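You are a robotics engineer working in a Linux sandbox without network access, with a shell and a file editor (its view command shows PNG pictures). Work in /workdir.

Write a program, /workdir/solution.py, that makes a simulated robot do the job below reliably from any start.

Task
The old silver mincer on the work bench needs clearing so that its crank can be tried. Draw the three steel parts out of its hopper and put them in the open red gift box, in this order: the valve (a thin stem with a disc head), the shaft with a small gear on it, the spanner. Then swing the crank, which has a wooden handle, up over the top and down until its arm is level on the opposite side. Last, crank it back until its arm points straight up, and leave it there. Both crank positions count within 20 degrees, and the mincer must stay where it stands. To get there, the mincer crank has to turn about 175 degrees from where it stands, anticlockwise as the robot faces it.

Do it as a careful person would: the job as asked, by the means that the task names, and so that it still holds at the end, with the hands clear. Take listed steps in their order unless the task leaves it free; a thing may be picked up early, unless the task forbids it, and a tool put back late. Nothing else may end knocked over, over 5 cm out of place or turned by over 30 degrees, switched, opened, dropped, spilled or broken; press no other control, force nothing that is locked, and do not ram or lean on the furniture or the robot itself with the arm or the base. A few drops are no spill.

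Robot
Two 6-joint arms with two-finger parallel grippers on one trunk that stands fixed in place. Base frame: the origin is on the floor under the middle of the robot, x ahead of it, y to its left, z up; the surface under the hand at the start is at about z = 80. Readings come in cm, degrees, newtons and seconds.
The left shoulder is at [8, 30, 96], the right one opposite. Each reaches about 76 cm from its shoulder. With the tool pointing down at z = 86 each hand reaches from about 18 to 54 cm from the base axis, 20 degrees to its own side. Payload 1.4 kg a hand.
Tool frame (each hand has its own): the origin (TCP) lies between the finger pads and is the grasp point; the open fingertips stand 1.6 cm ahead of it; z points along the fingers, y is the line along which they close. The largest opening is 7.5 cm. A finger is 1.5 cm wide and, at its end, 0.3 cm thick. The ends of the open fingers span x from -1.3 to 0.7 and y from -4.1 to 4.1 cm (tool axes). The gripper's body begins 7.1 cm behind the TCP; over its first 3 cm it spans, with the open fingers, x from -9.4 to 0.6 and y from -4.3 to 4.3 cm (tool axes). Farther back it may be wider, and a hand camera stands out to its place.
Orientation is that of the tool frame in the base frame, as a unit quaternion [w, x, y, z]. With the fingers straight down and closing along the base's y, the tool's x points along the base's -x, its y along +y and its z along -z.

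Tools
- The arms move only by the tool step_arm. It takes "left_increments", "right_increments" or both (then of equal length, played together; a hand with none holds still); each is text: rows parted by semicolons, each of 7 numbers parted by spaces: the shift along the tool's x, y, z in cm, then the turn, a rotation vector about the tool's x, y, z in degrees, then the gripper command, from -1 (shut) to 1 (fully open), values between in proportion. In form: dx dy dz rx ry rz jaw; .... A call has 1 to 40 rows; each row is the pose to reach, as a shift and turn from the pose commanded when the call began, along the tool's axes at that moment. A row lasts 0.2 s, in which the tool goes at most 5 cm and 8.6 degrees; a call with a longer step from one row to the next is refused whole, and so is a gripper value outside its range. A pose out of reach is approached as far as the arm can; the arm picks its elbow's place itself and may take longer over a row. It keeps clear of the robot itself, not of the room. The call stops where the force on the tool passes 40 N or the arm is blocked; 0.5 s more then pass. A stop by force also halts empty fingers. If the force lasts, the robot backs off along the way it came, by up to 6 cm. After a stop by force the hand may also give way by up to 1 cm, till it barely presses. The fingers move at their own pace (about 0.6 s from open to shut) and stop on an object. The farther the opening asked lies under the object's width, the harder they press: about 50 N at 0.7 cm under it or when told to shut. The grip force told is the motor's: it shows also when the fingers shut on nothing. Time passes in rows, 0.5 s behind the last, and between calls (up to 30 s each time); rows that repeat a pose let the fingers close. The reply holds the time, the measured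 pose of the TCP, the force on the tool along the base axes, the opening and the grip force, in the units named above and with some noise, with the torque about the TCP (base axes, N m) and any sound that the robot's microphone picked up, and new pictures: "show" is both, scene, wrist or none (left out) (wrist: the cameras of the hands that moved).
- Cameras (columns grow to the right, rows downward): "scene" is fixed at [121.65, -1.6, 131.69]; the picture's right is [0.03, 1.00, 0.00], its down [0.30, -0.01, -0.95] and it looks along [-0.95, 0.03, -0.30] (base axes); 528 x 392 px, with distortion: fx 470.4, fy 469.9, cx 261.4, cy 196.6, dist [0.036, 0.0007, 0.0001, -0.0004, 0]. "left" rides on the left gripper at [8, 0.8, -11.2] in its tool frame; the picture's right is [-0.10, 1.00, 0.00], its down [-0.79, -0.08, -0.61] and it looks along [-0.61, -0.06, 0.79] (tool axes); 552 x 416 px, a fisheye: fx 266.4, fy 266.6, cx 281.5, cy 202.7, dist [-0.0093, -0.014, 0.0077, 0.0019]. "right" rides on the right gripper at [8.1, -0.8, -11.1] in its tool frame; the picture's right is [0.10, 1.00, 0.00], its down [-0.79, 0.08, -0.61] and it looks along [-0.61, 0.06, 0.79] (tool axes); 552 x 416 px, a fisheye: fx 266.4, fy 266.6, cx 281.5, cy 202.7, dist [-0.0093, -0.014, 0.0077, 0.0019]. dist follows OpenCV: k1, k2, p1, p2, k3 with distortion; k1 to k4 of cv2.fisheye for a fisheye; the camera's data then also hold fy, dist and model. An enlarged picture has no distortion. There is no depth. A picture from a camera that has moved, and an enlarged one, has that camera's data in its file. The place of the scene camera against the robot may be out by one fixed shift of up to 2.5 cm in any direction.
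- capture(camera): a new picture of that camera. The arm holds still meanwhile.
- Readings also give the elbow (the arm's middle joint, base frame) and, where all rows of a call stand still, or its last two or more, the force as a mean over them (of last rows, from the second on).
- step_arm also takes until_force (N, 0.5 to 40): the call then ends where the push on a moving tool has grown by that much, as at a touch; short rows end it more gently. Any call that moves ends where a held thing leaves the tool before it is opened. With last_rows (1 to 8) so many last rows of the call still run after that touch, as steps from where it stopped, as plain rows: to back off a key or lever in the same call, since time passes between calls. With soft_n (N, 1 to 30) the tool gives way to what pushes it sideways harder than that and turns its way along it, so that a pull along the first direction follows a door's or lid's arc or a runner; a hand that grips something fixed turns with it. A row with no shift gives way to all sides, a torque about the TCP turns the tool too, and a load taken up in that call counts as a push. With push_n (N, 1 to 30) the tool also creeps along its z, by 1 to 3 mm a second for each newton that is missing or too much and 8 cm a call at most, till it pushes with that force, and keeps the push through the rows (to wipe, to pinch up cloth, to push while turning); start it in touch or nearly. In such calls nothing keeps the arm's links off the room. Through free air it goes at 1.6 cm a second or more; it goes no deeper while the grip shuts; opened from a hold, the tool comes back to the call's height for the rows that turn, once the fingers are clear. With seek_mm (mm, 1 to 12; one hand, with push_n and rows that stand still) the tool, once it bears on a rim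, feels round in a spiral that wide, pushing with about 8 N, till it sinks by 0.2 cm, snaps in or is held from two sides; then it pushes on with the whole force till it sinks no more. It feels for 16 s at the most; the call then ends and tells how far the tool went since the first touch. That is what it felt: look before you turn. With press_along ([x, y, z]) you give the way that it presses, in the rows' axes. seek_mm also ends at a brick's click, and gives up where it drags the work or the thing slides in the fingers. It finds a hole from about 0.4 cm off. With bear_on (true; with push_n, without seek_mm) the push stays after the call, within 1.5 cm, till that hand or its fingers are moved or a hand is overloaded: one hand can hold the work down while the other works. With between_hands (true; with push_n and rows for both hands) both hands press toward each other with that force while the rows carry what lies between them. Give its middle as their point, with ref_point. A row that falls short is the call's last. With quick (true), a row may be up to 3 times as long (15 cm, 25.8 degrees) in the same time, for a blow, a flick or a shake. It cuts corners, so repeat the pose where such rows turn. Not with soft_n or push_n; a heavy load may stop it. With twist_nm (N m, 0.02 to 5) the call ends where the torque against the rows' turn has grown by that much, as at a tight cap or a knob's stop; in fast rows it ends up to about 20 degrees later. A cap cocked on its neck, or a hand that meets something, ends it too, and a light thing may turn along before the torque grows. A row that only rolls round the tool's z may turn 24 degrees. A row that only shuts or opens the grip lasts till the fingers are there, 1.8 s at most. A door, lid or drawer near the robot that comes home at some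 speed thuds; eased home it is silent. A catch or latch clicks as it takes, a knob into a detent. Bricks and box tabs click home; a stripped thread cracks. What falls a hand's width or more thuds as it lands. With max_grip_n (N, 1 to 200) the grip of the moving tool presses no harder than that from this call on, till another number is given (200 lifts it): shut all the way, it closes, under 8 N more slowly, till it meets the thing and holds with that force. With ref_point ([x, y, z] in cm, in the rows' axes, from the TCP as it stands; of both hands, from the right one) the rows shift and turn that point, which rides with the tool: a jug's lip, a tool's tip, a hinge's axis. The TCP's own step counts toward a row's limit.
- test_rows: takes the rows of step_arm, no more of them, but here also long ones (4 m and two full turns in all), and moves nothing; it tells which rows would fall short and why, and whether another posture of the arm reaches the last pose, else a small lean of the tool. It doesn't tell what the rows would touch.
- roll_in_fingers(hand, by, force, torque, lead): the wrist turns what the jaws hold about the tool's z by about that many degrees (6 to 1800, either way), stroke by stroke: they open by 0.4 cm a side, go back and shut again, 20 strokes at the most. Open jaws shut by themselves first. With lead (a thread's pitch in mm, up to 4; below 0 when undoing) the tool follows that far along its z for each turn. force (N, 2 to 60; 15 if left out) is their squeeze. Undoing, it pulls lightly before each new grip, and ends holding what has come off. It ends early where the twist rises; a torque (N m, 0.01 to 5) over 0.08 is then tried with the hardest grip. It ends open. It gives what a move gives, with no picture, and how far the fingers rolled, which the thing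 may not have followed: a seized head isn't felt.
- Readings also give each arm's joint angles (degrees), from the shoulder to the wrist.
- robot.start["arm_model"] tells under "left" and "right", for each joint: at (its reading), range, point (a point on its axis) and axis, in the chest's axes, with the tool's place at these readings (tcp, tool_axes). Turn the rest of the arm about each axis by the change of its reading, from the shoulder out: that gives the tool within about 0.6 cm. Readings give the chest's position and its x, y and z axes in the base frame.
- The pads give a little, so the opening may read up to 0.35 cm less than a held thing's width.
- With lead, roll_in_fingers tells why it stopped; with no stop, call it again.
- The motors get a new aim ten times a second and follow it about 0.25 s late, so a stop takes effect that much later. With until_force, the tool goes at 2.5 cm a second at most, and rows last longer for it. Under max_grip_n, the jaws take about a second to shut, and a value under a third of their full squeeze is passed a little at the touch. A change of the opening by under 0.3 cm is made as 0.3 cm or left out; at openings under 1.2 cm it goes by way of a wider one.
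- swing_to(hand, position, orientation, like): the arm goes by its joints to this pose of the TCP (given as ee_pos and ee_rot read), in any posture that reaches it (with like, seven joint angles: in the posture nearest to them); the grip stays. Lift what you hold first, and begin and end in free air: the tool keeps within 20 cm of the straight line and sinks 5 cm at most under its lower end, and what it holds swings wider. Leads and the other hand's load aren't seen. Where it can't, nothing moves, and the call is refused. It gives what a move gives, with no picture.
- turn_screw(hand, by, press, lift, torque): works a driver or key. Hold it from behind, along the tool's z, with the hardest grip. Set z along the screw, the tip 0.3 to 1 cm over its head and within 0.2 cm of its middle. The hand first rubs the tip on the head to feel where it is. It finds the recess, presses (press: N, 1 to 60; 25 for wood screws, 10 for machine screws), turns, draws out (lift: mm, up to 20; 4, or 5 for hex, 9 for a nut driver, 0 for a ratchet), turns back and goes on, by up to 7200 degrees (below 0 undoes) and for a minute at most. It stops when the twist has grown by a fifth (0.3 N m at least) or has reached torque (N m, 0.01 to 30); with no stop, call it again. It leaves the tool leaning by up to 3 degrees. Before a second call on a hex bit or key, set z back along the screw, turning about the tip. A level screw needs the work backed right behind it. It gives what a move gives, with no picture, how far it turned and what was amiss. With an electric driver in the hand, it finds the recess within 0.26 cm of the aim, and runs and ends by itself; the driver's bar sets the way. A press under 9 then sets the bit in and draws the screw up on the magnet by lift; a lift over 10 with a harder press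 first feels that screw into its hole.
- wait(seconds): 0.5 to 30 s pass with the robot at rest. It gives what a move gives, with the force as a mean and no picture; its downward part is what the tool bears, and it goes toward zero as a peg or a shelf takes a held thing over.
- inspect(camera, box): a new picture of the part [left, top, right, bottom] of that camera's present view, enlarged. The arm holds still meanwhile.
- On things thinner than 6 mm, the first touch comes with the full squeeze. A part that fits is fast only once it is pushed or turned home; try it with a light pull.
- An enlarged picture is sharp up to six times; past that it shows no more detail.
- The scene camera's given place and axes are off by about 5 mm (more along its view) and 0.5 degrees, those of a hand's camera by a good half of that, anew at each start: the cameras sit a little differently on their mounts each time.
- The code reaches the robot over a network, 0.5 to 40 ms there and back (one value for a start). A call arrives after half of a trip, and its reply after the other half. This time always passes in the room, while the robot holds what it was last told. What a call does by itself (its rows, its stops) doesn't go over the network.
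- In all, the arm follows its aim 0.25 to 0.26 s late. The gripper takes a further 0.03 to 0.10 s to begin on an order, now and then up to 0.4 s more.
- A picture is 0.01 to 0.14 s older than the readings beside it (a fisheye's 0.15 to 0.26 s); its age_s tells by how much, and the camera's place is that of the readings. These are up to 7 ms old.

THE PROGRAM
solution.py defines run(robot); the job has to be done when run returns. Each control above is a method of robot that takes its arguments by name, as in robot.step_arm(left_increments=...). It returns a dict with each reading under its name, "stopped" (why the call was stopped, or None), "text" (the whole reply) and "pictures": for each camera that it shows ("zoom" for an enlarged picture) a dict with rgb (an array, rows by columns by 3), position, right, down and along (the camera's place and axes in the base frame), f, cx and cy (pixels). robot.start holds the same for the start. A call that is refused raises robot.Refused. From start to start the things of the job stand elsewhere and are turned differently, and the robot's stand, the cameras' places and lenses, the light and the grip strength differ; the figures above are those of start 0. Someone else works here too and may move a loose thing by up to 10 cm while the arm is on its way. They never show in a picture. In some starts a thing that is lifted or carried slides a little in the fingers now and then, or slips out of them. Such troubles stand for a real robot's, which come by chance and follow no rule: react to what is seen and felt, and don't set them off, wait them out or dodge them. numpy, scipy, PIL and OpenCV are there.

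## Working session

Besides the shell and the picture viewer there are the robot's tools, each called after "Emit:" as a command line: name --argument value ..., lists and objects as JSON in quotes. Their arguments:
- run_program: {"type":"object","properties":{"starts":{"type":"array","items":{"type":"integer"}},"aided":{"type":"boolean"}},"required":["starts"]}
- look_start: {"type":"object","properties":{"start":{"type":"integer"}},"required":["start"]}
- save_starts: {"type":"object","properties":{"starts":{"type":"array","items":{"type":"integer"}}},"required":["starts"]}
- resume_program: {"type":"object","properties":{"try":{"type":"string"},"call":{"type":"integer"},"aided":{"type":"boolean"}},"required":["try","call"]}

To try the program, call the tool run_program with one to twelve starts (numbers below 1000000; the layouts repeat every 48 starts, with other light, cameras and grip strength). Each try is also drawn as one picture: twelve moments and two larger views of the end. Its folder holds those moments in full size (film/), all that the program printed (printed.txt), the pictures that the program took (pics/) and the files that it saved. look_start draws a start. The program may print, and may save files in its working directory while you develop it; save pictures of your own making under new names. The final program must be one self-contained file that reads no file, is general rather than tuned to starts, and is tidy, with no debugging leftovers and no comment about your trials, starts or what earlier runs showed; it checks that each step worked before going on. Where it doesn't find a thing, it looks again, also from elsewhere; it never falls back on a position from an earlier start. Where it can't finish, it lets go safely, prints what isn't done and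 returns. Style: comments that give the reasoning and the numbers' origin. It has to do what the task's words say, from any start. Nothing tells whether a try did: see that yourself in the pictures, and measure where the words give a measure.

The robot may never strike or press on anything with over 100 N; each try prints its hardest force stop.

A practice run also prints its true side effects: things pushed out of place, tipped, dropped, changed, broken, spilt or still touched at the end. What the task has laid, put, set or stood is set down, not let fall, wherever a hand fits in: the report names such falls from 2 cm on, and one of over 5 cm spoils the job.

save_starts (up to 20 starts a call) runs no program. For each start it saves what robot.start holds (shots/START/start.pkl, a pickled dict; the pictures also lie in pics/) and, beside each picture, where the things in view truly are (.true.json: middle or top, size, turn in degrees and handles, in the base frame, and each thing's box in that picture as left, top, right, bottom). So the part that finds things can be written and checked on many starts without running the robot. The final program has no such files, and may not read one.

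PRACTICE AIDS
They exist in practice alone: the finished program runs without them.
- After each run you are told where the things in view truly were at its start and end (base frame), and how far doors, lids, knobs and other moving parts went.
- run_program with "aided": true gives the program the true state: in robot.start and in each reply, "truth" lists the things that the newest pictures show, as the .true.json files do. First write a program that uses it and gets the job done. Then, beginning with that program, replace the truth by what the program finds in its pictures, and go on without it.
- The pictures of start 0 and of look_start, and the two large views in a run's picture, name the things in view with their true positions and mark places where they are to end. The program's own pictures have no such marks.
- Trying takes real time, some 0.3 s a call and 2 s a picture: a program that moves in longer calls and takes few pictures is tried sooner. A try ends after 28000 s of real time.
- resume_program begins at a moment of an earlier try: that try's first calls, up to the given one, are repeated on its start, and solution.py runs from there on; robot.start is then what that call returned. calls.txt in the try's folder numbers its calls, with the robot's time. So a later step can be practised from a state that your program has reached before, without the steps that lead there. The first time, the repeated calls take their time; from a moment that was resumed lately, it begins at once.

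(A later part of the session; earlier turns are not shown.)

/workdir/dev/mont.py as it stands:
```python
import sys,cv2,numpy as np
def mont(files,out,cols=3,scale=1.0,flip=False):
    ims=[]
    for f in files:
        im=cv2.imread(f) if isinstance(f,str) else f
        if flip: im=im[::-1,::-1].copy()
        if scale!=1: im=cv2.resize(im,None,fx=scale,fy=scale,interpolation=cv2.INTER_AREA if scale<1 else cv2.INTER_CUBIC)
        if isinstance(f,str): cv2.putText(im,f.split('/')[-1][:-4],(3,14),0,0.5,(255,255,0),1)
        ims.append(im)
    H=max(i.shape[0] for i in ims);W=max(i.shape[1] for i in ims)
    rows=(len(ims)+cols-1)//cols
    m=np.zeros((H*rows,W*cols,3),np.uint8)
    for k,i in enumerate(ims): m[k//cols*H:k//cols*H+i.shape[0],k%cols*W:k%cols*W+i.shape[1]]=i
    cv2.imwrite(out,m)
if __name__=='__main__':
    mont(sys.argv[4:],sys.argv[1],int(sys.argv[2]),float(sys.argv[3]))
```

```bash
cd /workdir && cat src/g_job.py
```

```text
# ----------------------------------------------------------------------- job

TRIES = 6  # for each step
LIGHT = 12  # N: a grip that holds a part of 0.5 N or the crank, yet lets them turn between the pads


def pinch(angle):
    """The right hand on the handle, in the mincer's frame. It comes from above and behind, steeply enough for
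    its camera to clear the box's rim, and tilts toward level as the handle rises, which keeps it in reach."""
    R = rot(X, 22 - max(angle, CRANK_AT_REST)) @ pointing(0, np.interp(angle, [-15, 6, 50], [30, 48, 66]))
    return pose(apply(crank_turn(angle), [-5.5, -CRANK_RADIUS, 0]), R)


def cage(angle):
    """The left hand's fingers to both sides of the handle, along it. Past the top the hand tilts down a little,
    or the wrist would be at its limit."""
    T = crank_turn(angle) @ pose([-6.2, -CRANK_RADIUS + 1, 0], rot(X, 90) @ pointing(0, 90))
    return pose(T[:3, 3], rot(Y, np.interp(angle, [90, 180], [0, 17])) @ T[:3, :3])


class Job(Scene):
    """The left hand draws each part by its head, as only it can reach them all along their sockets. It gives the
    part to the right hand, which takes it by the waist and so can lay it flat in the box. Then the right hand
    lifts the crank into the left one's reach, and that one turns it."""

    def __init__(self, robot):
        super().__init__(robot)
        self.refusal = robot.Refused
        self.unsure = True  # whether everything has to be looked for anew
        self.squarely = False  # whether the left hand holds its part as the hand-over needs it
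        self.near_end = None  # see_near_end as it was when the part in the right hand was measured
        self.caged = False  # whether the handle is between the left fingers

    def persist(self, step):
        """Does a step; after any trouble, frees the hands, looks around and tries again. Tells whether it's done."""
        for _ in range(TRIES):
            try:
                if self.unsure:
                    self.survey()
                step()
                return True
            except (Trouble, self.refusal) as trouble:
                print("Trouble:", trouble)
                self.unsure = True
        return False

    def survey(self):
        """Takes the hands to their places of rest, and finds the mincer, its crank and the box."""
        arms = sorted((self.left, self.right), key=lambda arm: arm.laden)
        if self.part and not arms[1].laden:
            self.track_loose(self.part, self.part_pose())  # a part that was lost doesn't go along with the hand
        self.caged, self.near_end = False, None
        for arm in arms:
            arm.withdraw()
        if not (self.belief["mincer"].any() and self.check_mincer()):
            self.find_mincer()
        self.find_crank(self.left)
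        self.left.move(self.left.rest)
        if len(self.laid) < len(PARTS):
            self.find_box()
            self.see_mincer(self.right, self.right.look(), crank=True)  # ties the right arm to the left one's findings
        self.unsure = False

    def give_up(self):
        """Lays down what a hand still carries, and takes both hands away."""
        for arm in sorted((self.left, self.right), key=lambda arm: arm.laden):
            try:
                arm.withdraw()
                if arm.laden:
                    self.set_down(arm)
            except (Trouble, self.refusal) as trouble:
                print("Trouble:", trouble)

    # The parts

    def clear(self, part):
        """Takes a part from wherever it is into the box."""
        for _ in range(10):
            if part in self.laid:
                return
            if self.right.laden:
                self.lay(part)
            elif self.left.laden and self.squarely:
                self.hand_over(part)
            elif self.left.laden:
                self.set_down(self.left)
            elif part in self.seats:
                self.draw(part)
            else:
                self.find_part(part)
                if part not in self.laid and part not in self.seats:
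                    self.pick_up(part)
        raise Trouble("the %s can't be brought into the box" % part.name)

    def carry(self, arm, hold):
        """From now on the part goes with the hand. The pads fix it across; along and between them it may be off."""
        arm.laden = True
        self.track(self.part, lambda: arm.pose, inv(hold), [0.4, 0.05, 0.3], [1, 6, 2])

    def draw(self, part):
        """Pulls a part out of the hopper along its axis."""
        arm, hold, seat = self.left, left_hold(part), self.seats[part]
        in_socket = seat is part.seat  # a socket leaves its part only a little play, about its mouth
        play = np.array([[0.05, 0.1, 0.15], [2, 1, 1]]) * (1 if in_socket else 4)
        self.track(part, lambda: self.mincer() @ seat @ pose(-4 * Z), pose(4 * Z), *play)
        if not in_socket:
            grasp = hopper_grasp(arm, part, self.part_pose(), self.obstacles(without=part))
            if grasp is None:
                raise Trouble("the %s can't be reached in the hopper" % part.name)
            hold = inv(self.part_pose()) @ grasp
            arm.grip(part.head_width + 2.5)
            arm.follow(arm.way_back(grasp)[:5:-1])
        for back in (8, 2.5):
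            arm.move(backed(self.part_pose() @ hold, back), within=0.3)
            self.see_seated()
        arm.move(self.part_pose() @ hold, step=0.7, within=0.15)
        if not arm.shut_on(part.head_width):
            raise Trouble("the left hand has missed the " + part.name)
        start, axis = arm.pose, self.part_pose()[:3, 2]
        self.ease_out(axis)
        del self.seats[part]
        self.squarely = in_socket
        self.carry(arm, hold)
        clear = shifted(start, 11 * axis)  # by its own length, so that its tail passes over the other parts' heads
        arm.move(clear, step=0.7, within=1.5)
        self.belief.loosen("mincer", [0.2, 0.2, 0, 1])
        arm.move(backed(clear, 8))

    def ease_out(self, axis):
        """Pulls until the part has left its socket, which is under 3 cm deep. A part wedges under any side load of
        over a seventh of the pull, so the pull is kept straight, and too weak to move the mincer."""
        arm = self.left
        start, risen = arm.pose, 0
        for force in (2, 2, 2, 3, 3, 4, 4, 5):
            arm.pull([shifted(start, (risen + by) * axis) for by in np.arange(0, 1.6, 0.25)], force)
            risen = (arm.pose[:3, 3] - start[:3, 3]) @ axis
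            if risen > 3.7:
                return
        arm.send([arm.joints])  # no more pull, or the hand would spring up as it lets go
        raise Trouble("the %s sticks in the hopper" % self.part.name)

    def laying(self, part, held, width):
        rods = mincer_rods(self.mincer(), self.angle())
        return Laying(self.right, part, held, width + 1, self.box(), self.laid.values(), rods).best()

    def choose_hold(self, part):
        """The right hand's hold on the part, and the width there. By the waist, the part is laid flat. Where the
        handle stands over the box and leaves too little room for that, it goes in head first, held by its tail."""
        best, worth = None, -np.inf
        holds = (right_hold(part.waist_at, LEAD), part.waist_width), (right_hold(-4.2, 55), part.tail_width)
        for hold, width in holds:
            merit = self.laying(part, inv(hold), width)[1]
            if merit > worth:
                best, worth = (hold, width), merit
            if worth > 0.6:
                break
        if best is None:
            raise Trouble("there is no way into the box for the " + part.name)
        return best

    def meeting(self):
        """The right tool's pose where the hands meet: over the bench, above the crank and before the hopper."""
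        return pose(apply(self.mincer(), [-8, -4, 17]), pointing(45, 90))

    def hand_over(self, part):
        left, right = self.left, self.right
        hold, width = self.choose_hold(part)
        left.move(self.meeting() @ inv(hold) @ left_hold(part), within=0.6)
        self.measure_part(lambda: self.see_loose(left))
        right.grip(4.5)
        right.move(backed(self.part_pose() @ hold, 9))
        right.move(backed(self.part_pose() @ hold, 5), within=0.4)
        self.see_held(right, left)
        right.move(backed(self.part_pose() @ hold, 2.5), within=0.3)
        if not any([self.see_held(left, right), self.see_held(right, left)]):
            raise Trouble("the %s isn't seen between the hands" % part.name)
        right.move(self.part_pose() @ hold, step=0.7, within=0.15)
        if not right.shut_on(width):
            self.belief.loosen("part", [0.5, 0, 0.5, 0, 6, 0])
            raise Trouble("the right hand has missed the " + part.name)
        left.grip(part.head_width + 2.5)
        self.carry(right, hold)
        self.near_end = None
        left.move(backed(left.pose, 6), step=1.5)
        left.grip(7.5)
        self.measure_in_right()

    def measure_part(self, see):
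        """Finds a held part with the function see; where that fails, allows for a slide and looks again."""
        if not see():
            self.belief.loosen("part", [1, 0.1, 1, 3, 15, 3])
            if not see():
                raise Trouble("the %s isn't seen in the hand" % self.part.name)

    def measure_in_right(self):
        """Measures how the right hand holds its part, with the left camera, which sees it from the side."""
        self.measure_part(lambda: self.see_held(self.left, self.right))
        self.near_end = self.see_near_end()
        self.left.move(shifted(self.left.pose, [-2, 10, 2]))

    def show_part(self):
        """Brings the part in the right hand before the left camera, to measure it anew."""
        self.right.move(self.meeting())
        self.left.move(backed(pose(self.part_pose()[:3, 3] + 4 * Z, pointing(-45, 90)), 8))
        self.belief.loosen("part", [0.5, 0, 0.5, 0, 8, 0])
        self.measure_in_right()

    def height(self):
        return self.right.pose[2, 3] - self.box()[2, 3]

    def on_way(self, way, height):
        """The tool's pose on a way into the box, at a height over the bench."""
        return self.box() @ tool_poses(np.array([[np.interp(height, way[:, 2], column) for column in way.T]]))[0]

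    def before_way(self, way, up, back):
        top = self.on_way(way, way[-1, 2])
        return shifted(top, up * Z - back * unit((top[:3, 3] - self.right.base) * [1, 1, 0]))

    def come_over_box(self, part):
        """Plans the way into the box and goes to just before it, until a look from there finds the box where
        the plan had it. Gives that way, or None where there is none."""
        arm = self.right
        for _ in range(5):
            box, (way, _) = self.box(), self.laying(part, inv(arm.pose) @ self.part_pose(), arm.width + 0.2)
            if way is None:
                return None
            if norm(self.before_way(way, 2, 4)[:3, 3] - arm.pose[:3, 3]) > 4:
                arm.move(self.before_way(way, 7, 7))
            arm.move(self.before_way(way, 2, 4), within=0.6)
            if not self.check_box():
                self.find_box()
            elif norm(self.box()[:3, 3] - box[:3, 3]) < 0.8:
                return way
        raise Trouble("the gift box doesn't stay in one place")

    def descend(self, way, to):
        """Goes down the way to a height, or until something holds the hand up. It goes 1.5 cm at a time, so that
        it can't press on the light box with more than a few newtons, and comes back to the way before each."""
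        arm, goal = self.right, self.height()
        while goal > to:
            for _ in range(3):
                here = self.on_way(way, self.height())
                if norm(here[:2, 3] - arm.pose[:2, 3]) > 0.3:
                    arm.move(here)
            goal = max(min(goal, self.height()) - 1.5, to)
            for _ in range(3):
                arm.move(self.on_way(way, goal), step=0.8)
                if self.height() < goal + 0.5:
                    break
            else:
                return

    def lay(self, part):
        """Lays the part in the right hand on the box's floor."""
        arm = self.right
        if self.near_end is None:
            self.show_part()
        way = self.come_over_box(part)
        if way is None:  # not with this hold, so the part has to be taken anew
            self.set_down(arm)
            return
        width, box, top = arm.width, self.box(), way[-1, 2]
        try:
            arm.move(self.on_way(way, top), step=2)
            self.descend(way, top - 4.5)  # to about 1 cm over the rim
            if not self.check_box() or norm(self.box()[:3, 3] - box[:3, 3]) > 1.5:
                raise Trouble("the gift box has moved")
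            if norm(self.see_near_end() - self.near_end) > 0.055:  # 0.5 cm at the end's distance of 9 cm
                raise Trouble("the %s has slid in the fingers" % part.name)
            self.descend(way, way[0, 2])
            # It may come to rest on the valve's disc, the highest thing in the box; anything higher is the rim.
            if apply(inv(self.box()) @ self.part_pose(), part.shape.corners)[:, 2].min() > BOX_FLOOR + 4:
                raise Trouble("the %s is held up over the box's floor" % part.name)
            self.laid[part] = inv(self.box()) @ self.part_pose()
            arm.grip(width + 1.2)
        finally:
            arm.follow([self.on_way(way, height) for height in [*np.arange(self.height() + 1, top, 1.2), top]])
        # The near wall or another part may hide it in the box; then the fingers tell whether it has stayed there.
        if not self.search_floor(part) and arm.shut_on(width):
            del self.laid[part]
            arm.laden = True
            raise Trouble("the %s has come up with the fingers" % part.name)
        arm.move(self.before_way(way, 2, 4))
        arm.grip(7.5)
        arm.move(self.before_way(way, 8, 9))

    def pick_up(self, part):
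        """Takes a part from the bench: with the right hand if that can, else with the left one."""
        for arm in (self.right, self.left):
            grasp = bench_grasp(arm, part, self.part_pose(), self.obstacles())
            if grasp is not None:
                break
        else:
            raise Trouble("the %s lies where no hand can take it" % part.name)
        hold = inv(self.part_pose()) @ grasp
        arm.grip(part.lying_width + 2)
        arm.follow(arm.way_back(grasp)[:5:-1])
        for back in (7, 3):
            arm.move(backed(self.part_pose() @ hold, back), step=1.5, within=0.3)
            if not self.see_loose(arm, good=0.22):  # seen end on, the outline is a poor one
                raise Trouble("the %s isn't seen from close by" % part.name)
        arm.move(backed(self.part_pose() @ hold, 1.2), step=0.6, within=0.2)
        arm.move(backed(self.part_pose() @ hold, -0.5), step=0.6)  # the tips touch the bench with a newton or two
        if not arm.shut_on(part.lying_width):
            raise Trouble("the %s hand has missed the %s" % (arm.side, part.name))
        self.squarely, self.near_end = False, None
        self.carry(arm, hold)
        arm.withdraw()

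    def set_down(self, arm):
        """Lays the part in a hand on the free bench before the mincer."""
        arm.withdraw()
        place = bench_place(arm, self.part, inv(arm.pose) @ self.part_pose(), self.mincer(), self.right,
                            self.obstacles())
        if place is None:
            raise Trouble("there is no room on the bench for the " + self.part.name)
        arm.follow(arm.way_back(place)[:0:-1])
        arm.move(place, step=0.6, within=0.4)
        self.track_loose(self.part, self.part_pose())
        arm.grip(arm.width + 1.2)
        arm.withdraw()

    # The crank

    def swing(self, arm, hold, to):
        """Takes the hand along the crank's circle, 3 degrees a row. The crank is about where the hand gets to."""
        def hand_angle():
            _, y, z = apply(inv(self.mincer()), arm.pose[:3, 3])
            return 90 + np.degrees(np.arctan2(y, z))

        start = hand_angle()
        arm.follow([self.mincer() @ hold(angle) for angle in np.linspace(start, to, 2 + int(abs(to - start) / 3))[1:]])
        self.belief.reset("crank", hand_angle(), 3)

    def come_to_handle(self, arm, hold, backs):
        for back in backs:
            arm.move(backed(self.mincer() @ hold(self.angle()), back), within=0.4)
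            if not self.see_crank(arm, arm.look()):
                raise Trouble("the crank isn't where it was")
        arm.move(self.mincer() @ hold(self.angle()), step=1, within=0.25)
        if not arm.shut_on(HANDLE_WIDTH, LIGHT):
            raise Trouble("the %s hand has missed the handle" % arm.side)

    def lift_crank(self):
        """The right hand lifts the handle to the angle that both arms reach best. Friction holds it there."""
        left, right = self.left, self.right
        change = max(range(35, 56, 5), key=lambda angle: min(right.slack(backed(self.mincer() @ pinch(angle), 5)),
                                                             left.slack(self.mincer() @ cage(angle - 5))))
        right.grip(5.5)
        right.move(backed(self.mincer() @ pinch(self.angle()), 12))
        self.come_to_handle(right, pinch, (10, 4))
        self.swing(right, pinch, change)
        right.grip(6)
        right.move(backed(right.pose, 5), step=1.5)
        right.move(shifted(right.pose, [-7, -5, 2]))
        right.move(right.rest)
        self.find_crank(left)

    def cage_handle(self):
        """The left fingers feel for the handle and then stand 0.9 cm off it on both sides. So they turn the crank
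        but can't pull the loose mincer along where the hand strays from the circle."""
        arm = self.left
        if not self.check_mincer():
            raise Trouble("the mincer isn't where it was")
        self.find_crank(arm)
        if self.angle() < 25 or arm.slack(self.mincer() @ cage(self.angle())) < 0:
            self.lift_crank()
        self.come_to_handle(arm, cage, (9, 4))
        arm.grip(4.2)
        self.caged = True

    def push_crank(self, goal):
        """Turns the crank to an angle, with a look at least every 45 degrees."""
        if not self.caged:
            self.cage_handle()
        for _ in range(8):
            left_to_go = goal - self.angle()
            if abs(left_to_go) < 4:
                return
            # The finger that pushes stands 3 degrees behind the hand's middle.
            self.swing(self.left, cage, self.angle() + np.clip(left_to_go, -45, 45) + 3 * np.sign(left_to_go))
            if not self.see_crank(self.left, self.left.look()):
                raise Trouble("the handle has left the fingers")
        raise Trouble("the crank doesn't come to %d degrees" % goal)

    def crank_back(self):
        """Turns the crank upright, and checks from a distance that it stays so."""
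        arm = self.left
        self.push_crank(90)
        self.caged = False
        arm.grip(7.5)
        arm.move(backed(arm.pose, 9), step=1.5)
        if not self.check_mincer():
            raise Trouble("the mincer isn't where it was")
        self.find_crank(arm)
        if abs(self.angle() - 90) > 10:  # half of what the task allows
            raise Trouble("the crank hasn't stayed upright")
        arm.move(arm.rest)


def run(robot):
    job = Job(robot)
    steps = [("the %s into the gift box" % part.name, partial(job.clear, part)) for part in PARTS]
    steps += [("the crank over to level", partial(job.push_crank, 180)), ("the crank back to upright", job.crank_back)]
    for done, (_, step) in enumerate(steps):
        if not job.persist(step):
            job.give_up()
            print("Not done:", "; ".join(name for name, _ in steps[done:]))
            return
    print("Done: the three parts are in the gift box, and the crank has been over and stands upright.")
```

```bash
cd /workdir && cat src/z_debug.py; cat dev/sm.py; cat dev/fs.py; ls runs | tail -30
```

```text
# ======== development hooks (never part of the final file)
import pickle, time, os, traceback
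np.set_printoptions(suppress=True, precision=2, linewidth=170)
_LOG = None; _N = [0]; _KEEP = []
def log(*a):
    global _LOG
    if _LOG is None: _LOG = open('log.txt', 'w')
    print(*a, file=_LOG, flush=True)
def overlay(view, items, flip=True):
    im = view.rgb[..., ::-1].copy()
    for shape, T, col, screens in items:
        m = Match(view, shape, T, np.zeros(3), screens, np.zeros(6)); m.sample(3)
        for u in m.trace()[1]:
            if 0 <= u[0] < im.shape[1] - 1 and 0 <= u[1] < im.shape[0] - 1: im[int(u[1] + .5), int(u[0] + .5)] = col
    return im[::-1, ::-1].copy() if flip else im
_fit = fit
def fit(view, shape, guess, centre, doubt, screens=(), **kw):
    t = time.time(); m = _fit(view, shape, guess, centre, doubt, screens, **kw)
    names = [f.name for f in traceback.extract_stack()[:-1]]
    if names[-1] == 'score' or kw.get('finalists') == 3: return m
    who = [n for n in names if n not in ('sight', '<listcomp>', '<genexpr>', 'best_fit', '<lambda>')][-1]
    _N[0] += 1
    if who == 'search_part': log('DIST %d %.2f' % (_N[0], m.distinctness()), m.pose[:3, 3])
    log('  fit %d %s q %.2f n %d score %.0f d %s %s chi %.1f (%.1fs)' % (_N[0], who, m.quality, m.count, m.score, m.d[:3], np.degrees(m.d[3:]), m.d @ inv(doubt) @ m.d, time.time() - t))
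    if SAVE and who in ('search_part', 'see_loose'): pickle.dump(dict(pose=m.pose, points=m.points, along=m.along, q=m.quality, who=who), open('m%03d.pkl' % _N[0], 'wb'))
    if SAVE:
        im = overlay(view, [(shape, m.pose, (0, 255, 0), screens)])
        cv2.putText(im, '%d %s %.2f' % (_N[0], who, m.quality), (3, 14), 0, .5, (255, 255, 0), 1); cv2.imwrite('f%03d.jpg' % _N[0], im, [1, 93])
    return m
SAVE = __name__ != 'offline'
_send, _move, _look = Arm.send, Arm.move, Arm.look
def send(self, aims, **kw):
    try: ok = _send(self, aims, **kw)
    except Trouble as t: log('STOP', t, self.pose[:3, 3]); raise
    r = self.reply; s = self.side
    snd = [l for l in r['text'].split('\n') if 'sound' in l.lower() or 'heard' in l.lower()]
    log('    %6.1f %s n%d p %s w %.2f/%.1f g %.0f F %s lead %s %s %s' % (r['clock'], s[0], len(aims), self.pose[:3, 3], self.width, self.opening, r[s + '_grasp_force'], np.array(r[s + '_wrist_force']), self.aim - self.joints, r['stopped'] or '', snd or ''))
    if not ok: log('REACH', [f.name for f in traceback.extract_stack()[-5:-1]], self.joints, [l[-70:] for l in r['text'].split('\n') if 'out of reach' in l])
    if snd: log('HEARD', snd)
    return ok
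def move(self, goal, *a, **kw):
    _move(self, goal, *a, **kw); e = nudge_between(goal, self.pose, goal[:3, 3])
    log('  move', self.side, traceback.extract_stack()[-2].name, goal[:3, 3], 'err', e[:3], '%.1f' % np.degrees(norm(e[3:])), 'slack %.1f' % self.slack(goal))
def look(self, *a, **kw):
    v = _look(self, *a, **kw)
    if KEEP:
        _N[0] += 1
        who = [f.name for f in traceback.extract_stack()[:-1] if f.name != 'close_up'][-1]
        pickle.dump(dict(view={k: x for k, x in v.__dict__.items() if k not in ('maps', 'shades')}, hand=self.pose, joints=self.joints, width=self.width, side=self.side, who=who, state=self.belief.state.copy(), truth=_TRUTH.copy(), job=_JOB and dict(seats={p.name: T for p, T in _JOB[0].seats.items()}, part=_JOB[0].part and _JOB[0].part.name)), open('v%03d.pkl' % _N[0], 'wb'))
    return v
KEEP = True
_TRUTH, _JOB = {}, []
_init = Job.__init__
def _job_init(self, robot):
    for n in ('capture', 'inspect'):
        def g(_f=getattr(robot, n), **kw):
            r = _f(**kw); _TRUTH.clear(); _TRUTH.update({x['name']: x for x in r.get('truth', []) if x['name'] in ('engine valve', 'pinion shaft', 'old spanner')}); return r
        try: setattr(robot, n, g)
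        except Exception: pass
    _init(self, robot); _JOB.append(self)
Job.__init__ = _job_init
Arm.send, Arm.move, Arm.look = send, move, look
def _trace(name, after):
    f = getattr(Job, name)
    def g(self, *a, **kw):
        log('> ' + name, *[getattr(x, 'name', getattr(x, 'side', x if np.ndim(x) < 2 and not callable(x) else '')) for x in a])
        try: r = f(self, *a, **kw)
        except Exception as t: log('TROUBLE in', name, repr(t)); raise
        if after: log('NOTE', name, after(self, r, *a))
        return r
    setattr(Job, name, g)
_held = lambda j, arm: nudge_between(np.eye(4), inv(j.nominal) @ inv(arm.pose) @ j.part_pose(), np.zeros(3)) * [1, 1, 1, 57, 57, 57]
_where = lambda j: '%s at %s axis %s' % (j.part.name, j.part_pose()[:3, 3], j.part_pose()[:3, 2])
for _n, _a in dict(survey=lambda j, r: (j.belief['mincer'], j.angle(), j.belief['box']), draw=None, ease_out=None, hand_over=None, lay=None, pick_up=None, set_down=lambda j, r, a: _where(j), show_part=None,
        find_part=lambda j, r, p: (_where(j), 'laid' if p in j.laid else 'seated' if p in j.seats else 'bench'), search_hopper=None, search_box_for=None, search_bench=None,
        search_floor=lambda j, r, p: (r, j.laid.get(p, np.eye(4))[:3, 3]), measure_in_right=lambda j, r: _held(j, j.right), laying=lambda j, r, *a: round(r[1], 2),
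        see_near_end=lambda j, r: None if j.near_end is None else round(norm(r - j.near_end), 3), descend=lambda j, r, way, to: round(j.height() - to, 1),
        find_crank=lambda j, r, a: round(j.angle(), 1), swing=lambda j, r, a, h, to: (round(to), round(j.angle(), 1)), push_crank=lambda j, r, g: round(j.angle(), 1), lift_crank=None, give_up=None).items(): _trace(_n, _a)
def truth(r, name):
    for x in r.get('truth', []):
        if x['name'] == name and (name != 'gift box' or x['size'][2] > 5): return x
import sys,glob,re,collections
V='-v' in sys.argv; Q='-q' in sys.argv
for pat in [a for a in sys.argv[1:] if a[0]!='-']:
  for run in sorted(glob.glob('/workdir/runs/%s*'%pat)):
    print('==',run.split('/')[-1]); q=collections.defaultdict(list); t=0; notes=collections.defaultdict(list)
    for l in open(run+'/log.txt'):
        m=re.match(r'  fit (\d+) (\w+) q ([\d.]+) n (\d+).*chi ([\d.]+)',l)
        if m:
            if m[2]!="search_part": q[m[2]].append('%s%s'%(m[3][2:],'(#%s chi%.0f)'%(m[1],float(m[5])) if float(m[3])<.33 or float(m[5])>20 else ''))
            continue
        m=re.match(r'\s+([\d.]+) [lr] n',l)
        if m: t=m[1]; continue
        m=re.match(r'  move (\w+) (\w+) \[(.*?)\] err \[(.*?)\]',l)
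        if m:
            if sum(float(x)**2 for x in m[4].split())>(1.6**2): print('  ',t,l.strip()[:120])
            continue
        if l.startswith("DIST"): notes["dist"].append("#%s:%s"%(l.split()[1],l.split()[2][2:])) if float(l.split()[2])>.09 else None; continue
        m=re.match(r'NOTE (laying|see_near_end|descend|find_crank|swing|push_crank|search_floor) (.*)',l)
        if m:
            if m[2]!='None': notes[m[1]].append(re.sub(r'np.float64|, array.*|[()]','',m[2]).replace(', ','>'))
            continue
        if re.match(r'(STOP|TROUBLE|REACH|HEARD|FAULT|NOTE find_part|NOTE set_down|.*Error'+('|NOTE|> )' if V else ')'),l): print('  ',t,l.strip()[:170])
    print('   ',' | '.join('%s %s'%(k,' '.join(v)) for k,v in notes.items()))
    for k,v in q.items():
        v=v if Q else [x for x in v if '#' in x]
        if v: print('   ',k,' '.join(v))
import sys,glob; sys.path.insert(0,'/workdir/dev')
from mont import mont
import cv2,pickle
run=glob.glob('/workdir/runs/%s*'%sys.argv[1])[0]; cols=int(sys.argv[2]); sc=float(sys.argv[3]); ims=[]
def get(n):
    import os; f=f"{run}/f{n:03d}.jpg"; im=cv2.imread(f) if os.path.exists(f) else None
    if im is None:
        try: d=pickle.load(open(f'{run}/v{n:03d}.pkl','rb'))
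        except FileNotFoundError: return None
        im=d['view']['rgb'][::-1,::-1,::-1].copy(); cv2.putText(im,'v%d %s %s'%(n,d['side'],d['who']),(3,14),0,.5,(255,255,0),1)
    return im
for a in sys.argv[4:]:
    if '-' in a:
        lo,hi=map(int,a.split('-')); ims+=[cv2.imread(f) for f in sorted(glob.glob(run+'/f*.jpg')) if lo<=int(f[-7:-4])<=hi]
    else: ims.append(get(int(a)))
mont([i for i in ims if i is not None],'/workdir/dev/m.png',cols,sc)
016_start78
016_start84
016_start87
016_start92
017_start0
017_start2029
017_start55
018_start2029
019_start2029
020_start2029
021_start0
021_start1022
021_start2029
021_start55
022_start0
022_start1022
022_start3
022_start55
023_start108
023_start109
023_start110
023_start111
023_start113
023_start115
023_start116
023_start117
023_start119
023_start120
023_start121
023_start55
```

```bash
cd /workdir && python dev/sm.py 023_start110 023_start55 023_start115 023_start117 023_start116; grep -h "check_mincer\|find_mincer\|see_seated\|see_mincer" runs/023_start108/log.txt | grep fit | head -40
```

```text
== 023_start110
   33.5 STOP stopped in row 5 (left hand): the held thing left the tool; the commanded pose is now the measured one [ 65.03   9.68 107.56]
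   33.5 TROUBLE in ease_out Trouble('stopped in row 5 (left hand): the held thing left the tool; the commanded pose is now the measured one')
   33.5 TROUBLE in draw Trouble('stopped in row 5 (left hand): the held thing left the tool; the commanded pose is now the measured one')
   58.3 TROUBLE in draw Trouble("the valve isn't where it was in the hopper")
   96.8 NOTE find_part ('valve at [63.38  7.07 95.99] axis [ 0.75 -0.25  0.62]', 'seated')
   111.0 TROUBLE in draw Trouble('the left hand has missed the valve')
   153.5 TROUBLE in ease_out Trouble('the valve sticks in the hopper')
   153.5 TROUBLE in draw Trouble('the valve sticks in the hopper')
   203.0 TROUBLE in ease_out Trouble('the valve sticks in the hopper')
   203.0 TROUBLE in draw Trouble('the valve sticks in the hopper')
   253.9 TROUBLE in ease_out Trouble('the valve sticks in the hopper')
   253.9 TROUBLE in draw Trouble('the valve sticks in the hopper')
    find_crank 6.2 5.4 6.0 5.4 1.9 -1.1 | dist #45:29
    see_mincer 35(#72 chi25) 32(#86 chi7) 23(#92 chi2)
    see_seated 15(#30 chi4)
== 023_start55
   33.7 STOP stopped in row 6 (left hand): the held thing left the tool; the commanded pose is now the measured one [ 68.79   4.53 105.44]
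   33.7 TROUBLE in ease_out Trouble('stopped in row 6 (left hand): the held thing left the tool; the commanded pose is now the measured one')
   33.7 TROUBLE in draw Trouble('stopped in row 6 (left hand): the held thing left the tool; the commanded pose is now the measured one')
    find_crank 5.4 6.3 5.8 49.8 91.1 | laying 0.76 0.75 0.6 0.62 0.69 0.71 | descend 0.1 0.4 -0.4 0.2 -0.3 -0.5 | see_near_end 0.001 0.017 0.011 | dist #58:40 | search_floor True False False | swing 55>51.0 98>95.7 139>138.1 183>182.2 130>137.7 93>92.7 87>87.2 | push_crank 178.3 90.0
    see_mincer 32(#151 chi5)
    see_held 41(#70 chi23)
== 023_start115
   15.4 TROUBLE in find_crank Trouble("the crank isn't found")
   15.4 TROUBLE in survey Trouble("the crank isn't found")
   50.8 TROUBLE in draw Trouble("a pose is out of the left arm's reach")
   79.1 TROUBLE in survey Trouble("the mincer isn't found")
   101.1 TROUBLE in survey Trouble("the mincer isn't found")
   126.0 TROUBLE in survey Trouble("the mincer isn't found")
   133.2 TROUBLE in find_crank Trouble("the crank isn't found")
   133.2 TROUBLE in survey Trouble("the crank isn't found")
   157.0 NOTE set_down valve at [52.55  0.5  83.45] axis [0.83 0.05 0.56]
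    find_crank 4.5
    find_mincer 32(#4 chi4) 27(#28 chi1) 26(#38 chi1) 28(#45 chi1) 26(#55 chi1) 27(#60 chi1) 26(#70 chi1)
    see_mincer 32(#5 chi1) 30(#26 chi1) 26(#29 chi0) 25(#31 chi1) 28(#36 chi2) 27(#39 chi1) 28(#41 chi1) 29(#43 chi0) 27(#46 chi1) 26(#48 chi1) 26(#53 chi2) 25(#56 chi1) 30(#58 chi0) 28(#61 chi0) 27(#63 chi2) 26(#68 chi2) 26(#71 chi1) 28(#73 chi1) 31(#75 chi1)
    see_crank 32(#77 chi2) 31(#78 chi2)
== 023_start117
    find_crank 5.8 0.6 56.7 92.8 | laying 0.86 0.87 0.77 0.76 0.67 0.67 | descend -0.0 0.2 0.3 0.5 0.1 0.5 | see_near_end 0.002 0.003 0.01 | dist #46:44 #80:19 #81:19 #114:13 | search_floor True True False | swing 55>48.0 104>101.7 146>144.4 183>182.6 132>140.2 96>96.0 87>87.4 | push_crank 180.2 90.8
    see_mincer 32(#143 chi2)
    see_held 38(#24 chi26) 24(#26 chi10) 44(#33 chi23) 30(#58 chi11)
== 023_start116
   237.1 TROUBLE in push_crank Trouble("the mincer isn't where it was")
   265.1 TROUBLE in survey Trouble("the mincer isn't found")
   289.6 TROUBLE in survey Trouble("the mincer isn't found")
   314.3 TROUBLE in survey Trouble("the mincer isn't found")
   339.1 TROUBLE in survey Trouble("the mincer isn't found")
   363.9 TROUBLE in survey Trouble("the mincer isn't found")
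    find_crank 6.3 | laying 0.87 0.9 0.81 0.76 0.73 0.72 | descend -0.0 -0.2 -1.0 0.3 0.1 1.6 | see_near_end 0.002 0.004 0.008 | dist #44:30 #76:21 #77:19 #108:33 | search_floor True True True
    find_mincer 32(#125 chi0)
    see_mincer 30(#111 chi1) 29(#113 chi1) 29(#118 chi4) 29(#123 chi2) 31(#126 chi0) 28(#128 chi2) 28(#130 chi2) 29(#135 chi2) 28(#140 chi2) 28(#145 chi2) 29(#147 chi2) 29(#152 chi4) 28(#157 chi3) 28(#162 chi2) 28(#164 chi3) 29(#169 chi3) 28(#174 chi2) 29(#179 chi3) 29(#181 chi2) 29(#186 chi4) 29(#191 chi3) 28(#196 chi3)
  fit 4 find_mincer q 0.32 n 244 score 40 d [-4.45 -5.18 -2.29] [ 3.33  2.64 -0.79] chi 3.2 (1.9s)
  fit 5 see_mincer q 0.31 n 244 score 39 d [ 0.4  -0.33 -2.37] [ 2.7   1.83 -0.24] chi 1.3 (0.4s)
  fit 7 see_mincer q 0.36 n 645 score 135 d [-0.22 -0.1   0.75] [ 0.01  0.09 -0.82] chi 1.9 (2.1s)
  fit 13 see_mincer q 0.37 n 217 score 46 d [-1.2   1.52 -0.7 ] [-0.62  0.89  2.74] chi 3.5 (1.1s)
  fit 15 see_mincer q 0.45 n 644 score 190 d [-0.08  0.63  0.4 ] [-0.08 -0.05  0.45] chi 2.5 (1.2s)
  fit 16 see_seated q 0.49 n 98 score 33 d [-0.02  0.01  0.19] [ 0.24 -0.41  0.12] chi 0.9 (0.1s)
  fit 18 see_mincer q 0.45 n 601 score 181 d [-0.27 -0.17  0.03] [-0.1  -0.17  0.46] chi 2.3 (2.6s)
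  fit 19 see_seated q 0.49 n 86 score 29 d [ 0.07 -0.04  0.07] [-0.25  0.46 -0.16] chi 0.8 (0.1s)
  fit 49 see_mincer q 0.48 n 548 score 181 d [-0.02 -0.1   0.35] [-0.79  0.04  0.21] chi 0.9 (1.2s)
  fit 50 see_seated q 0.43 n 135 score 38 d [ 0.1  -0.05  0.05] [-0.18  0.23  0.08] chi 0.6 (0.1s)
  fit 52 see_mincer q 0.44 n 529 score 151 d [0.07 0.2  0.12] [-0.12  0.67  0.25] chi 1.9 (1.0s)
  fit 53 see_seated q 0.43 n 125 score 35 d [ 0.12 -0.07  0.1 ] [-0.13  0.55  0.09] chi 1.5 (0.1s)
  fit 83 see_mincer q 0.48 n 498 score 164 d [0.17 0.04 0.27] [-0.56 -0.37  0.37] chi 0.7 (1.2s)
  fit 84 see_seated q 0.49 n 150 score 51 d [-0.05  0.03  0.01] [-0.06  0.05  0.82] chi 0.6 (0.1s)
  fit 86 see_mincer q 0.50 n 441 score 156 d [-0.07  0.04  0.17] [-0.36 -0.08  0.01] chi 0.7 (1.2s)
  fit 87 see_seated q 0.49 n 132 score 45 d [-0.1   0.04 -0.08] [-0.14 -0.09  0.52] chi 1.0 (0.1s)
  fit 117 see_mincer q 0.32 n 447 score 73 d [ 0.02 -0.21 -0.14] [ 0.66  1.06 -0.66] chi 4.2 (3.1s)
  fit 143 see_mincer q 0.28 n 439 score 54 d [-0.48 -0.33 -0.67] [ 0.32  1.54 -1.33] chi 3.7 (1.2s)
  fit 145 see_mincer q 0.27 n 442 score 53 d [-0.36 -0.56 -0.37] [ 0.46  1.16 -1.27] chi 3.1 (1.4s)
  fit 147 find_mincer q 0.36 n 137 score 29 d [-3.56 -5.41 -0.92] [-0.56  1.12 -1.87] chi 1.5 (1.1s)
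  fit 148 see_mincer q 0.36 n 135 score 28 d [-0.32  0.14 -0.68] [ 0.11  0.7  -1.38] chi 0.7 (0.3s)
  fit 150 see_mincer q 0.28 n 435 score 55 d [ 0.14 -0.59  0.05] [0.06 0.7  0.58] chi 2.1 (1.1s)
  fit 152 find_mincer q 0.29 n 169 score 23 d [-4.02 -4.95 -0.45] [-0.51  0.83 -1.38] chi 0.9 (1.1s)
  fit 153 see_mincer q 0.30 n 172 score 25 d [-0.    0.11 -0.4 ] [-0.05  0.53 -0.41] chi 0.5 (0.3s)
  fit 155 see_mincer q 0.27 n 435 score 51 d [ 0.39 -0.84 -0.01] [-0.09  0.56 -0.98] chi 2.0 (1.1s)
  fit 157 find_mincer q 0.37 n 119 score 26 d [-3.97 -5.98 -0.78] [ 0.17  0.98 -3.12] chi 1.4 (0.9s)
  fit 158 see_mincer q 0.39 n 110 score 27 d [-0.04  0.18 -0.68] [-0.02  0.75 -0.56] chi 0.8 (0.4s)
  fit 160 see_mincer q 0.28 n 446 score 55 d [0.11 0.18 0.04] [-1.    0.32  1.02] chi 2.3 (1.1s)
  fit 162 see_mincer q 0.28 n 433 score 54 d [ 0.07  0.31 -0.19] [-1.05  0.64  0.93] chi 3.0 (1.2s)
  fit 164 find_mincer q 0.37 n 134 score 29 d [-3.34 -5.35 -0.8 ] [-0.3   0.98 -1.21] chi 1.2 (2.0s)
  fit 165 see_mincer q 0.38 n 135 score 30 d [-0.22  0.19 -0.58] [-0.05  0.49 -0.82] chi 0.6 (0.4s)
  fit 167 see_mincer q 0.27 n 450 score 51 d [-0.01 -0.75  0.15] [-0.04  0.55 -0.45] chi 1.9 (1.9s)
  fit 169 find_mincer q 0.29 n 176 score 24 d [-3.97 -5.   -0.25] [-0.72  0.59 -1.55] chi 0.9 (1.0s)
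  fit 170 see_mincer q 0.30 n 165 score 24 d [ 0.02  0.06 -0.22] [-0.19  0.36 -0.47] chi 0.3 (0.3s)
  fit 172 see_mincer q 0.26 n 443 score 49 d [ 0.35 -0.88  0.01] [ 0.01  0.63 -0.67] chi 2.3 (1.2s)
  fit 174 find_mincer q 0.40 n 118 score 28 d [-3.87 -5.79 -0.68] [ 0.22  0.72 -2.63] chi 1.2 (1.4s)
  fit 175 see_mincer q 0.39 n 122 score 29 d [-0.07  0.08 -0.54] [ 0.02  0.5  -0.49] chi 0.5 (0.2s)
  fit 177 see_mincer q 0.26 n 447 score 50 d [0.25 0.02 0.04] [-0.8   0.41  0.5 ] chi 1.7 (1.2s)
  fit 179 see_mincer q 0.27 n 442 score 51 d [ 0.12  0.03 -0.11] [-0.88  0.5   0.47] chi 2.0 (1.9s)
  fit 181 find_mincer q 0.37 n 136 score 29 d [-3.47 -5.35 -0.78] [-0.15  0.81 -1.09] chi 1.2 (2.6s)
```

```bash
cd /workdir && grep -n "ease_out" -A14 runs/023_start110/log.txt | head -40; echo; grep -n "ease_out" -A10 runs/023_start55/log.txt | head -50; cat runs/023_start110/printed.txt
```

```text
39:> ease_out [0.19 0.41 0.89]
40-      31.6 l n7 p [ 64.27   8.37 102.91] w 3.30/0.0 g 54 F [ 0.2 -2.4 -6. ] lead [ 0.75 -2.2  -1.38 -1.74  0.55 -0.52]  
41-      33.5 l n7 p [ 64.46   9.13 104.61] w 3.30/0.0 g 52 F [-2.2  0.3 -4.7] lead [ 0.24 -1.23 -1.39 -1.31  0.62 -0.35]  
42-STOP stopped in row 5 (left hand): the held thing left the tool; the commanded pose is now the measured one [ 65.03   9.68 107.56]
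43:TROUBLE in ease_out Trouble('stopped in row 5 (left hand): the held thing left the tool; the commanded pose is now the measured one')
44-TROUBLE in draw Trouble('stopped in row 5 (left hand): the held thing left the tool; the commanded pose is now the measured one')
45-> survey
46-      37.9 l n1 p [ 65.03   9.7  107.56] w 2.00/2.0 g 0 F [ 0.  -0.6 -0.7] lead [-0.    0.03 -0.03 -0.01 -0.08  0.08]  
47-      42.2 l n19 p [ 41.82  30.02 108.11] w 2.00/2.0 g 0 F [-0.5 -1.1 -0.8] lead [ 0.12  0.31 -0.5   0.54  0.36  0.2 ]  
48-      43.3 l n1 p [ 41.75  30.13 108.17] w 7.50/7.5 g 0 F [-1.   0.  -0.8] lead [ 0.05  0.11  0.01 -0.13  0.18  0.02]  
49-      44.0 r n1 p [ 38.95 -29.57 108.54] w 7.50/7.5 g 0 F [ 0.2 -0.2  0.7] lead [-0.15  0.34 -0.06  0.01  0.18 -0.17]  
50-      46.9 r n12 p [ 41.64 -42.01 107.97] w 7.50/7.5 g 0 F [0.1 1.4 2. ] lead [-0.17  0.35  0.7  -0.79  0.2  -0.13]  
51-      47.6 r n1 p [ 41.64 -42.01 107.97] w 7.50/7.5 g 0 F [0.2 0.4 1.3] lead [-0.18  0.35  0.7  -0.78  0.25 -0.24]  
52-      49.1 l n5 p [ 38.93  17.42 104.69] w 7.50/7.5 g 0 F [ 4.4 -0.4  3.3] lead [-0.15 -0.46  0.52 -0.24  0.01 -0.06]  
53-  move left check_mincer [ 38.82  17.6  104.74] err [ 0.11 -0.18 -0.05] 0.4 slack 7.3
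54-  fit 21 see_mincer q 0.34 n 621 score 115 d [-0.22 -0.25 -0.19] [ 0.26  1.03 -0.31] chi 2.1 (1.7s)
55-> find_crank left
56-  fit 23 see_crank q 0.52 n 68 score 25 d [-0.03 -0.01 -0.18] [0.51 0.03 0.07] chi 0.3 (0.1s)
57-NOTE find_crank 5.4
--
171:> ease_out [ 0.73 -0.29  0.61]
172-     139.2 l n7 p [68.67  4.8  99.61] w 3.71/0.0 g 49 F [-17.6   6.   -4.2] lead [-0.2   0.5  -2.31 -2.97  0.79  1.56]  
173-     141.1 l n7 p [69.15  4.46 99.72] w 3.70/0.0 g 49 F [-12.4   5.   -3.8] lead [-0.15  0.15 -1.84 -3.7   0.99  1.68]  
174-     143.0 l n7 p [69.47  4.23 99.82] w 3.70/0.0 g 48 F [-11.8   5.   -4.5] lead [-0.11  0.26 -2.36 -3.4   1.06  1.8 ]  
175-     144.9 l n7 p [69.84  4.18 99.98] w 3.70/0.0 g 48 F [-11.1   4.6  -4.5] lead [-0.18  0.19 -3.35 -3.88  1.04  1.82]  
176-     146.9 l n7 p [ 70.2    3.99 100.03] w 3.68/0.0 g 48 F [-18.8   8.9  -6.7] lead [-0.19 -0.95 -1.22 -5.39  1.26  1.88]  
177-     148.8 l n7 p [ 70.6    3.83 100.23] w 3.66/0.0 g 46 F [-15.7   6.9  -7.8] lead [-0.15 -1.02 -2.29 -5.52  1.04  2.  ]  
178-     150.7 l n7 p [ 70.95   3.67 100.41] w 3.65/0.0 g 46 F [-14.1   6.   -6.3] lead [-0.13 -1.31 -1.85 -5.78  1.03  2.03]  
179-     152.6 l n7 p [ 71.26   3.57 100.67] w 3.65/0.0 g 45 F [-8.2  4.3 -4.8] lead [ -0.17   2.23 -10.15  -2.09   1.15   1.87]  
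180-     153.5 l n1 p [ 70.97   3.7  100.28] w 3.63/0.0 g 45 F [-10.8   4.1  -2.7] lead [-0.17  1.3  -2.74  0.48  0.49  0.81]  
181:TROUBLE in ease_out Trouble('the valve sticks in the hopper')
182-TROUBLE in draw Trouble('the valve sticks in the hopper')
183-> survey
184-     155.3 l n1 p [ 70.86   3.74 100.13] w 5.62/5.6 g 0 F [ 5.4 -2.8  2.5] lead [-0.37  1.85 -3.93  0.8   1.03  2.07]  
185-     159.6 l n19 p [ 41.62  29.94 108.2 ] w 5.62/5.6 g 0 F [4.7 0.2 4.3] lead [ 0.2  -0.21  0.4   0.23 -0.33  0.41]  
186-     161.4 l n1 p [ 41.63  29.89 108.18] w 7.50/7.5 g 0 F [-0.3 -0.1  0. ] lead [ 0.3  -0.21  0.35  0.3  -0.4   0.48]  
187-     162.1 r n1 p [ 40.06 -30.06 108.44] w 7.50/7.5 g 0 F [-1.5 -0.1 -1. ] lead [ 0.16  0.58 -0.06  0.05 -0.52  0.04]  
188-     165.0 r n12 p [ 41.74 -41.98 107.75] w 7.50/7.5 g 0 F [ 3.8 -1.1  3.8] lead [-0.25  0.41  0.31 -0.24  0.15 -0.15]  
189-     165.7 r n1 p [ 41.7  -42.07 107.73] w 7.50/7.5 g 0 F [0.5 1.  1.9] lead [-0.07  0.42  0.26 -0.22  0.07 -0.13]  
190-     167.2 l n5 p [ 39.28  17.86 104.92] w 7.50/7.5 g 0 F [ 6.  -0.1  2.9] lead [-0.67 -0.23  0.39 -0.73  0.24 -0.09]  

42:> ease_out [0.18 0.41 0.9 ]
43-STOP stopped in row 6 (left hand): the held thing left the tool; the commanded pose is now the measured one [ 68.79   4.53 105.44]
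44:TROUBLE in ease_out Trouble('stopped in row 6 (left hand): the held thing left the tool; the commanded pose is now the measured one')
45-TROUBLE in draw Trouble('stopped in row 6 (left hand): the held thing left the tool; the commanded pose is now the measured one')
46-> survey
47-      38.1 l n1 p [ 68.83   4.53 105.5 ] w 2.00/2.0 g 0 F [ 0.3 -1.1  0.3] lead [ 0.02 -0.03  0.07  0.12 -0.05 -0.02]  
48-      42.2 l n18 p [ 45.48  30.06 108.05] w 2.00/2.0 g 0 F [-6.1 -1.5 -4.1] lead [-0.11  0.91 -1.36  1.03  0.56  0.37]  
49-      43.3 l n1 p [ 45.53  30.09 108.08] w 7.48/7.5 g 0 F [-2.8 -1.8 -3.1] lead [-0.18  0.52 -0.74  0.5   0.68  0.08]  
50-      44.0 r n1 p [ 38.48 -29.79 109.1 ] w 7.50/7.5 g 0 F [ 0.1  0.5 -1. ] lead [ 0.5   0.59 -0.5   0.49 -0.75  0.3 ]  
51-      47.4 r n13 p [ 45.64 -42.06 107.76] w 7.50/7.5 g 0 F [-4.   1.9 -2.3] lead [ 0.32  0.78 -0.23 -0.03 -0.74  0.2 ]  
52-      48.1 r n1 p [ 45.64 -42.1  107.76] w 7.50/7.5 g 0 F [-2.2  0.3 -0.2] lead [ 0.38  0.8  -0.28  0.04 -0.74  0.13]  
53-      49.8 l n6 p [ 42.69  12.76 104.94] w 7.48/7.5 g 0 F [-1.3  1.4 -0.2] lead [-0.19  1.28 -0.37  0.2   0.13 -0.15]  
54-  move left check_mincer [ 42.96  12.71 104.83] err [-0.28  0.05  0.11] 0.5 slack 8.2
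--
82:> ease_out [0.18 0.41 0.89]
83-      69.4 l n7 p [ 68.34   4.61 104.76] w 3.32/0.0 g 57 F [-0.9 -0.6 -3.7] lead [ 0.2  -1.36 -0.86 -1.07  0.14 -0.43]  
84-      71.3 l n7 p [ 68.88   5.79 108.  ] w 3.32/0.0 g 56 F [-2.  -0.9 -2.8] lead [ 0.13 -1.13 -0.66  0.26 -0.23 -0.34]  
85-      73.4 l n8 p [ 69.61   7.97 112.42] w 3.32/0.0 g 56 F [-11.3   2.6  -3.6] lead [ 0.21  0.67 -0.56  0.19 -0.3  -0.09]  
86-  move left draw [ 69.67   8.04 112.44] err [-0.06 -0.07 -0.03] 0.4 slack 5.3
87-      74.5 l n3 p [ 62.34  11.32 112.13] w 3.32/0.0 g 56 F [ 7.3 -2.3  0.7] lead [ 0.01 -0.66 -0.02 -0.03  0.01  0.21]  
88-  move left draw [ 62.31  11.18 112.41] err [ 0.03  0.14 -0.28] 0.0 slack 7.3
89-> hand_over valve
90-> laying valve  0.54
91-NOTE laying 0.76
92-      78.6 l n6 p [ 52.48  -1.8  111.95] w 3.32/0.0 g 56 F [ 5.4 -2.4 -0.8] lead [-0.03 -0.91  0.19  0.31 -0.53  0.05]  
--
195:> ease_out [-0.09 -0.24  0.97]
196-     139.6 l n7 p [ 64.05  -3.33 103.99] w 0.78/0.0 g 56 F [ 1.4 -0.3 -3.5] lead [-0.16 -1.31 -1.09 -0.8   0.11 -0.02]  
197-     141.5 l n7 p [ 63.81  -3.96 106.74] w 0.78/0.0 g 56 F [ 0.2 -0.2 -4.2] lead [-0.11 -1.23 -0.94 -0.57  0.06  0.08]  
198-     143.9 l n9 p [ 63.3   -4.94 111.79] w 0.78/0.0 g 56 F [-10.1   6.4  -4.4] lead [-0.36  0.85 -1.45  0.59  0.49  0.27]  
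199-  move left draw [ 63.26  -5.24 112.26] err [ 0.04  0.3  -0.46] 0.8 slack 4.9
200-     145.0 l n3 p [ 56.05  -2.04 111.79] w 0.78/0.0 g 56 F [ 6.6 -4.1  0.9] lead [-0.37 -0.98  0.57 -1.77  0.41  0.51]  
201-  move left draw [ 55.89  -2.12 112.37] err [ 0.16  0.07 -0.58] 1.4 slack 7.7
202-> hand_over shaft
203-> laying shaft  2.36
204-NOTE laying 0.6
205-     148.5 l n8 p [ 52.79  -1.95 110.92] w 0.78/0.0 g 56 F [ 0.3 -0.7  0.9] lead [ 0.18  0.31  0.11 -0.88 -0.27 -0.5 ]  
--
309:> ease_out [0.06 0.15 0.99]
310-     211.6 l n7 p [ 67.1    2.39 103.9 ] w 2.28/0.0 g 56 F [-2.9  0.5 -4. ] lead [-0.09 -1.29 -0.41 -0.36 -0.08 -0.27]  
311-     213.5 l n7 p [ 67.09   2.74 107.46] w 2.28/0.0 g 56 F [-0.1 -0.4 -3.3] lead [ 0.21 -0.99 -0.81  0.36 -0.61 -0.21]  
312-     215.2 l n6 p [ 67.26   3.68 111.26] w 2.28/0.0 g 56 F [-1.8 -0.4 -5.2] lead [ 0.07 -0.99 -0.87  0.43 -0.22 -0.01]  
313-  move left draw [ 67.26   3.61 111.55] err [-0.    0.07 -0.29] 0.6 slack 6.2
314-     216.3 l n3 p [ 60.01   6.69 111.36] w 2.28/0.0 g 56 F [ 7.6 -2.7  1. ] lead [-0.33 -0.97  0.59 -0.78  0.44  0.39]  
315-  move left draw [ 59.88   6.7  111.6 ] err [ 0.13 -0.01 -0.24] 0.5 slack 7.3
316-> hand_over spanner
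317-> laying spanner  0.4
318-NOTE laying 0.69
319-     219.2 l n5 p [ 53.06  -1.6  111.31] w 2.28/0.0 g 56 F [1.  0.7 1.4] lead [-0.38  0.33  0.29 -0.39 -0.15 -0.3 ]  
Trouble: stopped in row 5 (left hand): the held thing left the tool; the commanded pose is now the measured one
Trouble: the valve isn't where it was in the hopper
Trouble: the left hand has missed the valve
Trouble: the valve sticks in the hopper
Trouble: the valve sticks in the hopper
Trouble: the valve sticks in the hopper
Not done: the valve into the gift box; the shaft into the gift box; the spanner into the gift box; the crank over to level; the crank back to upright
```

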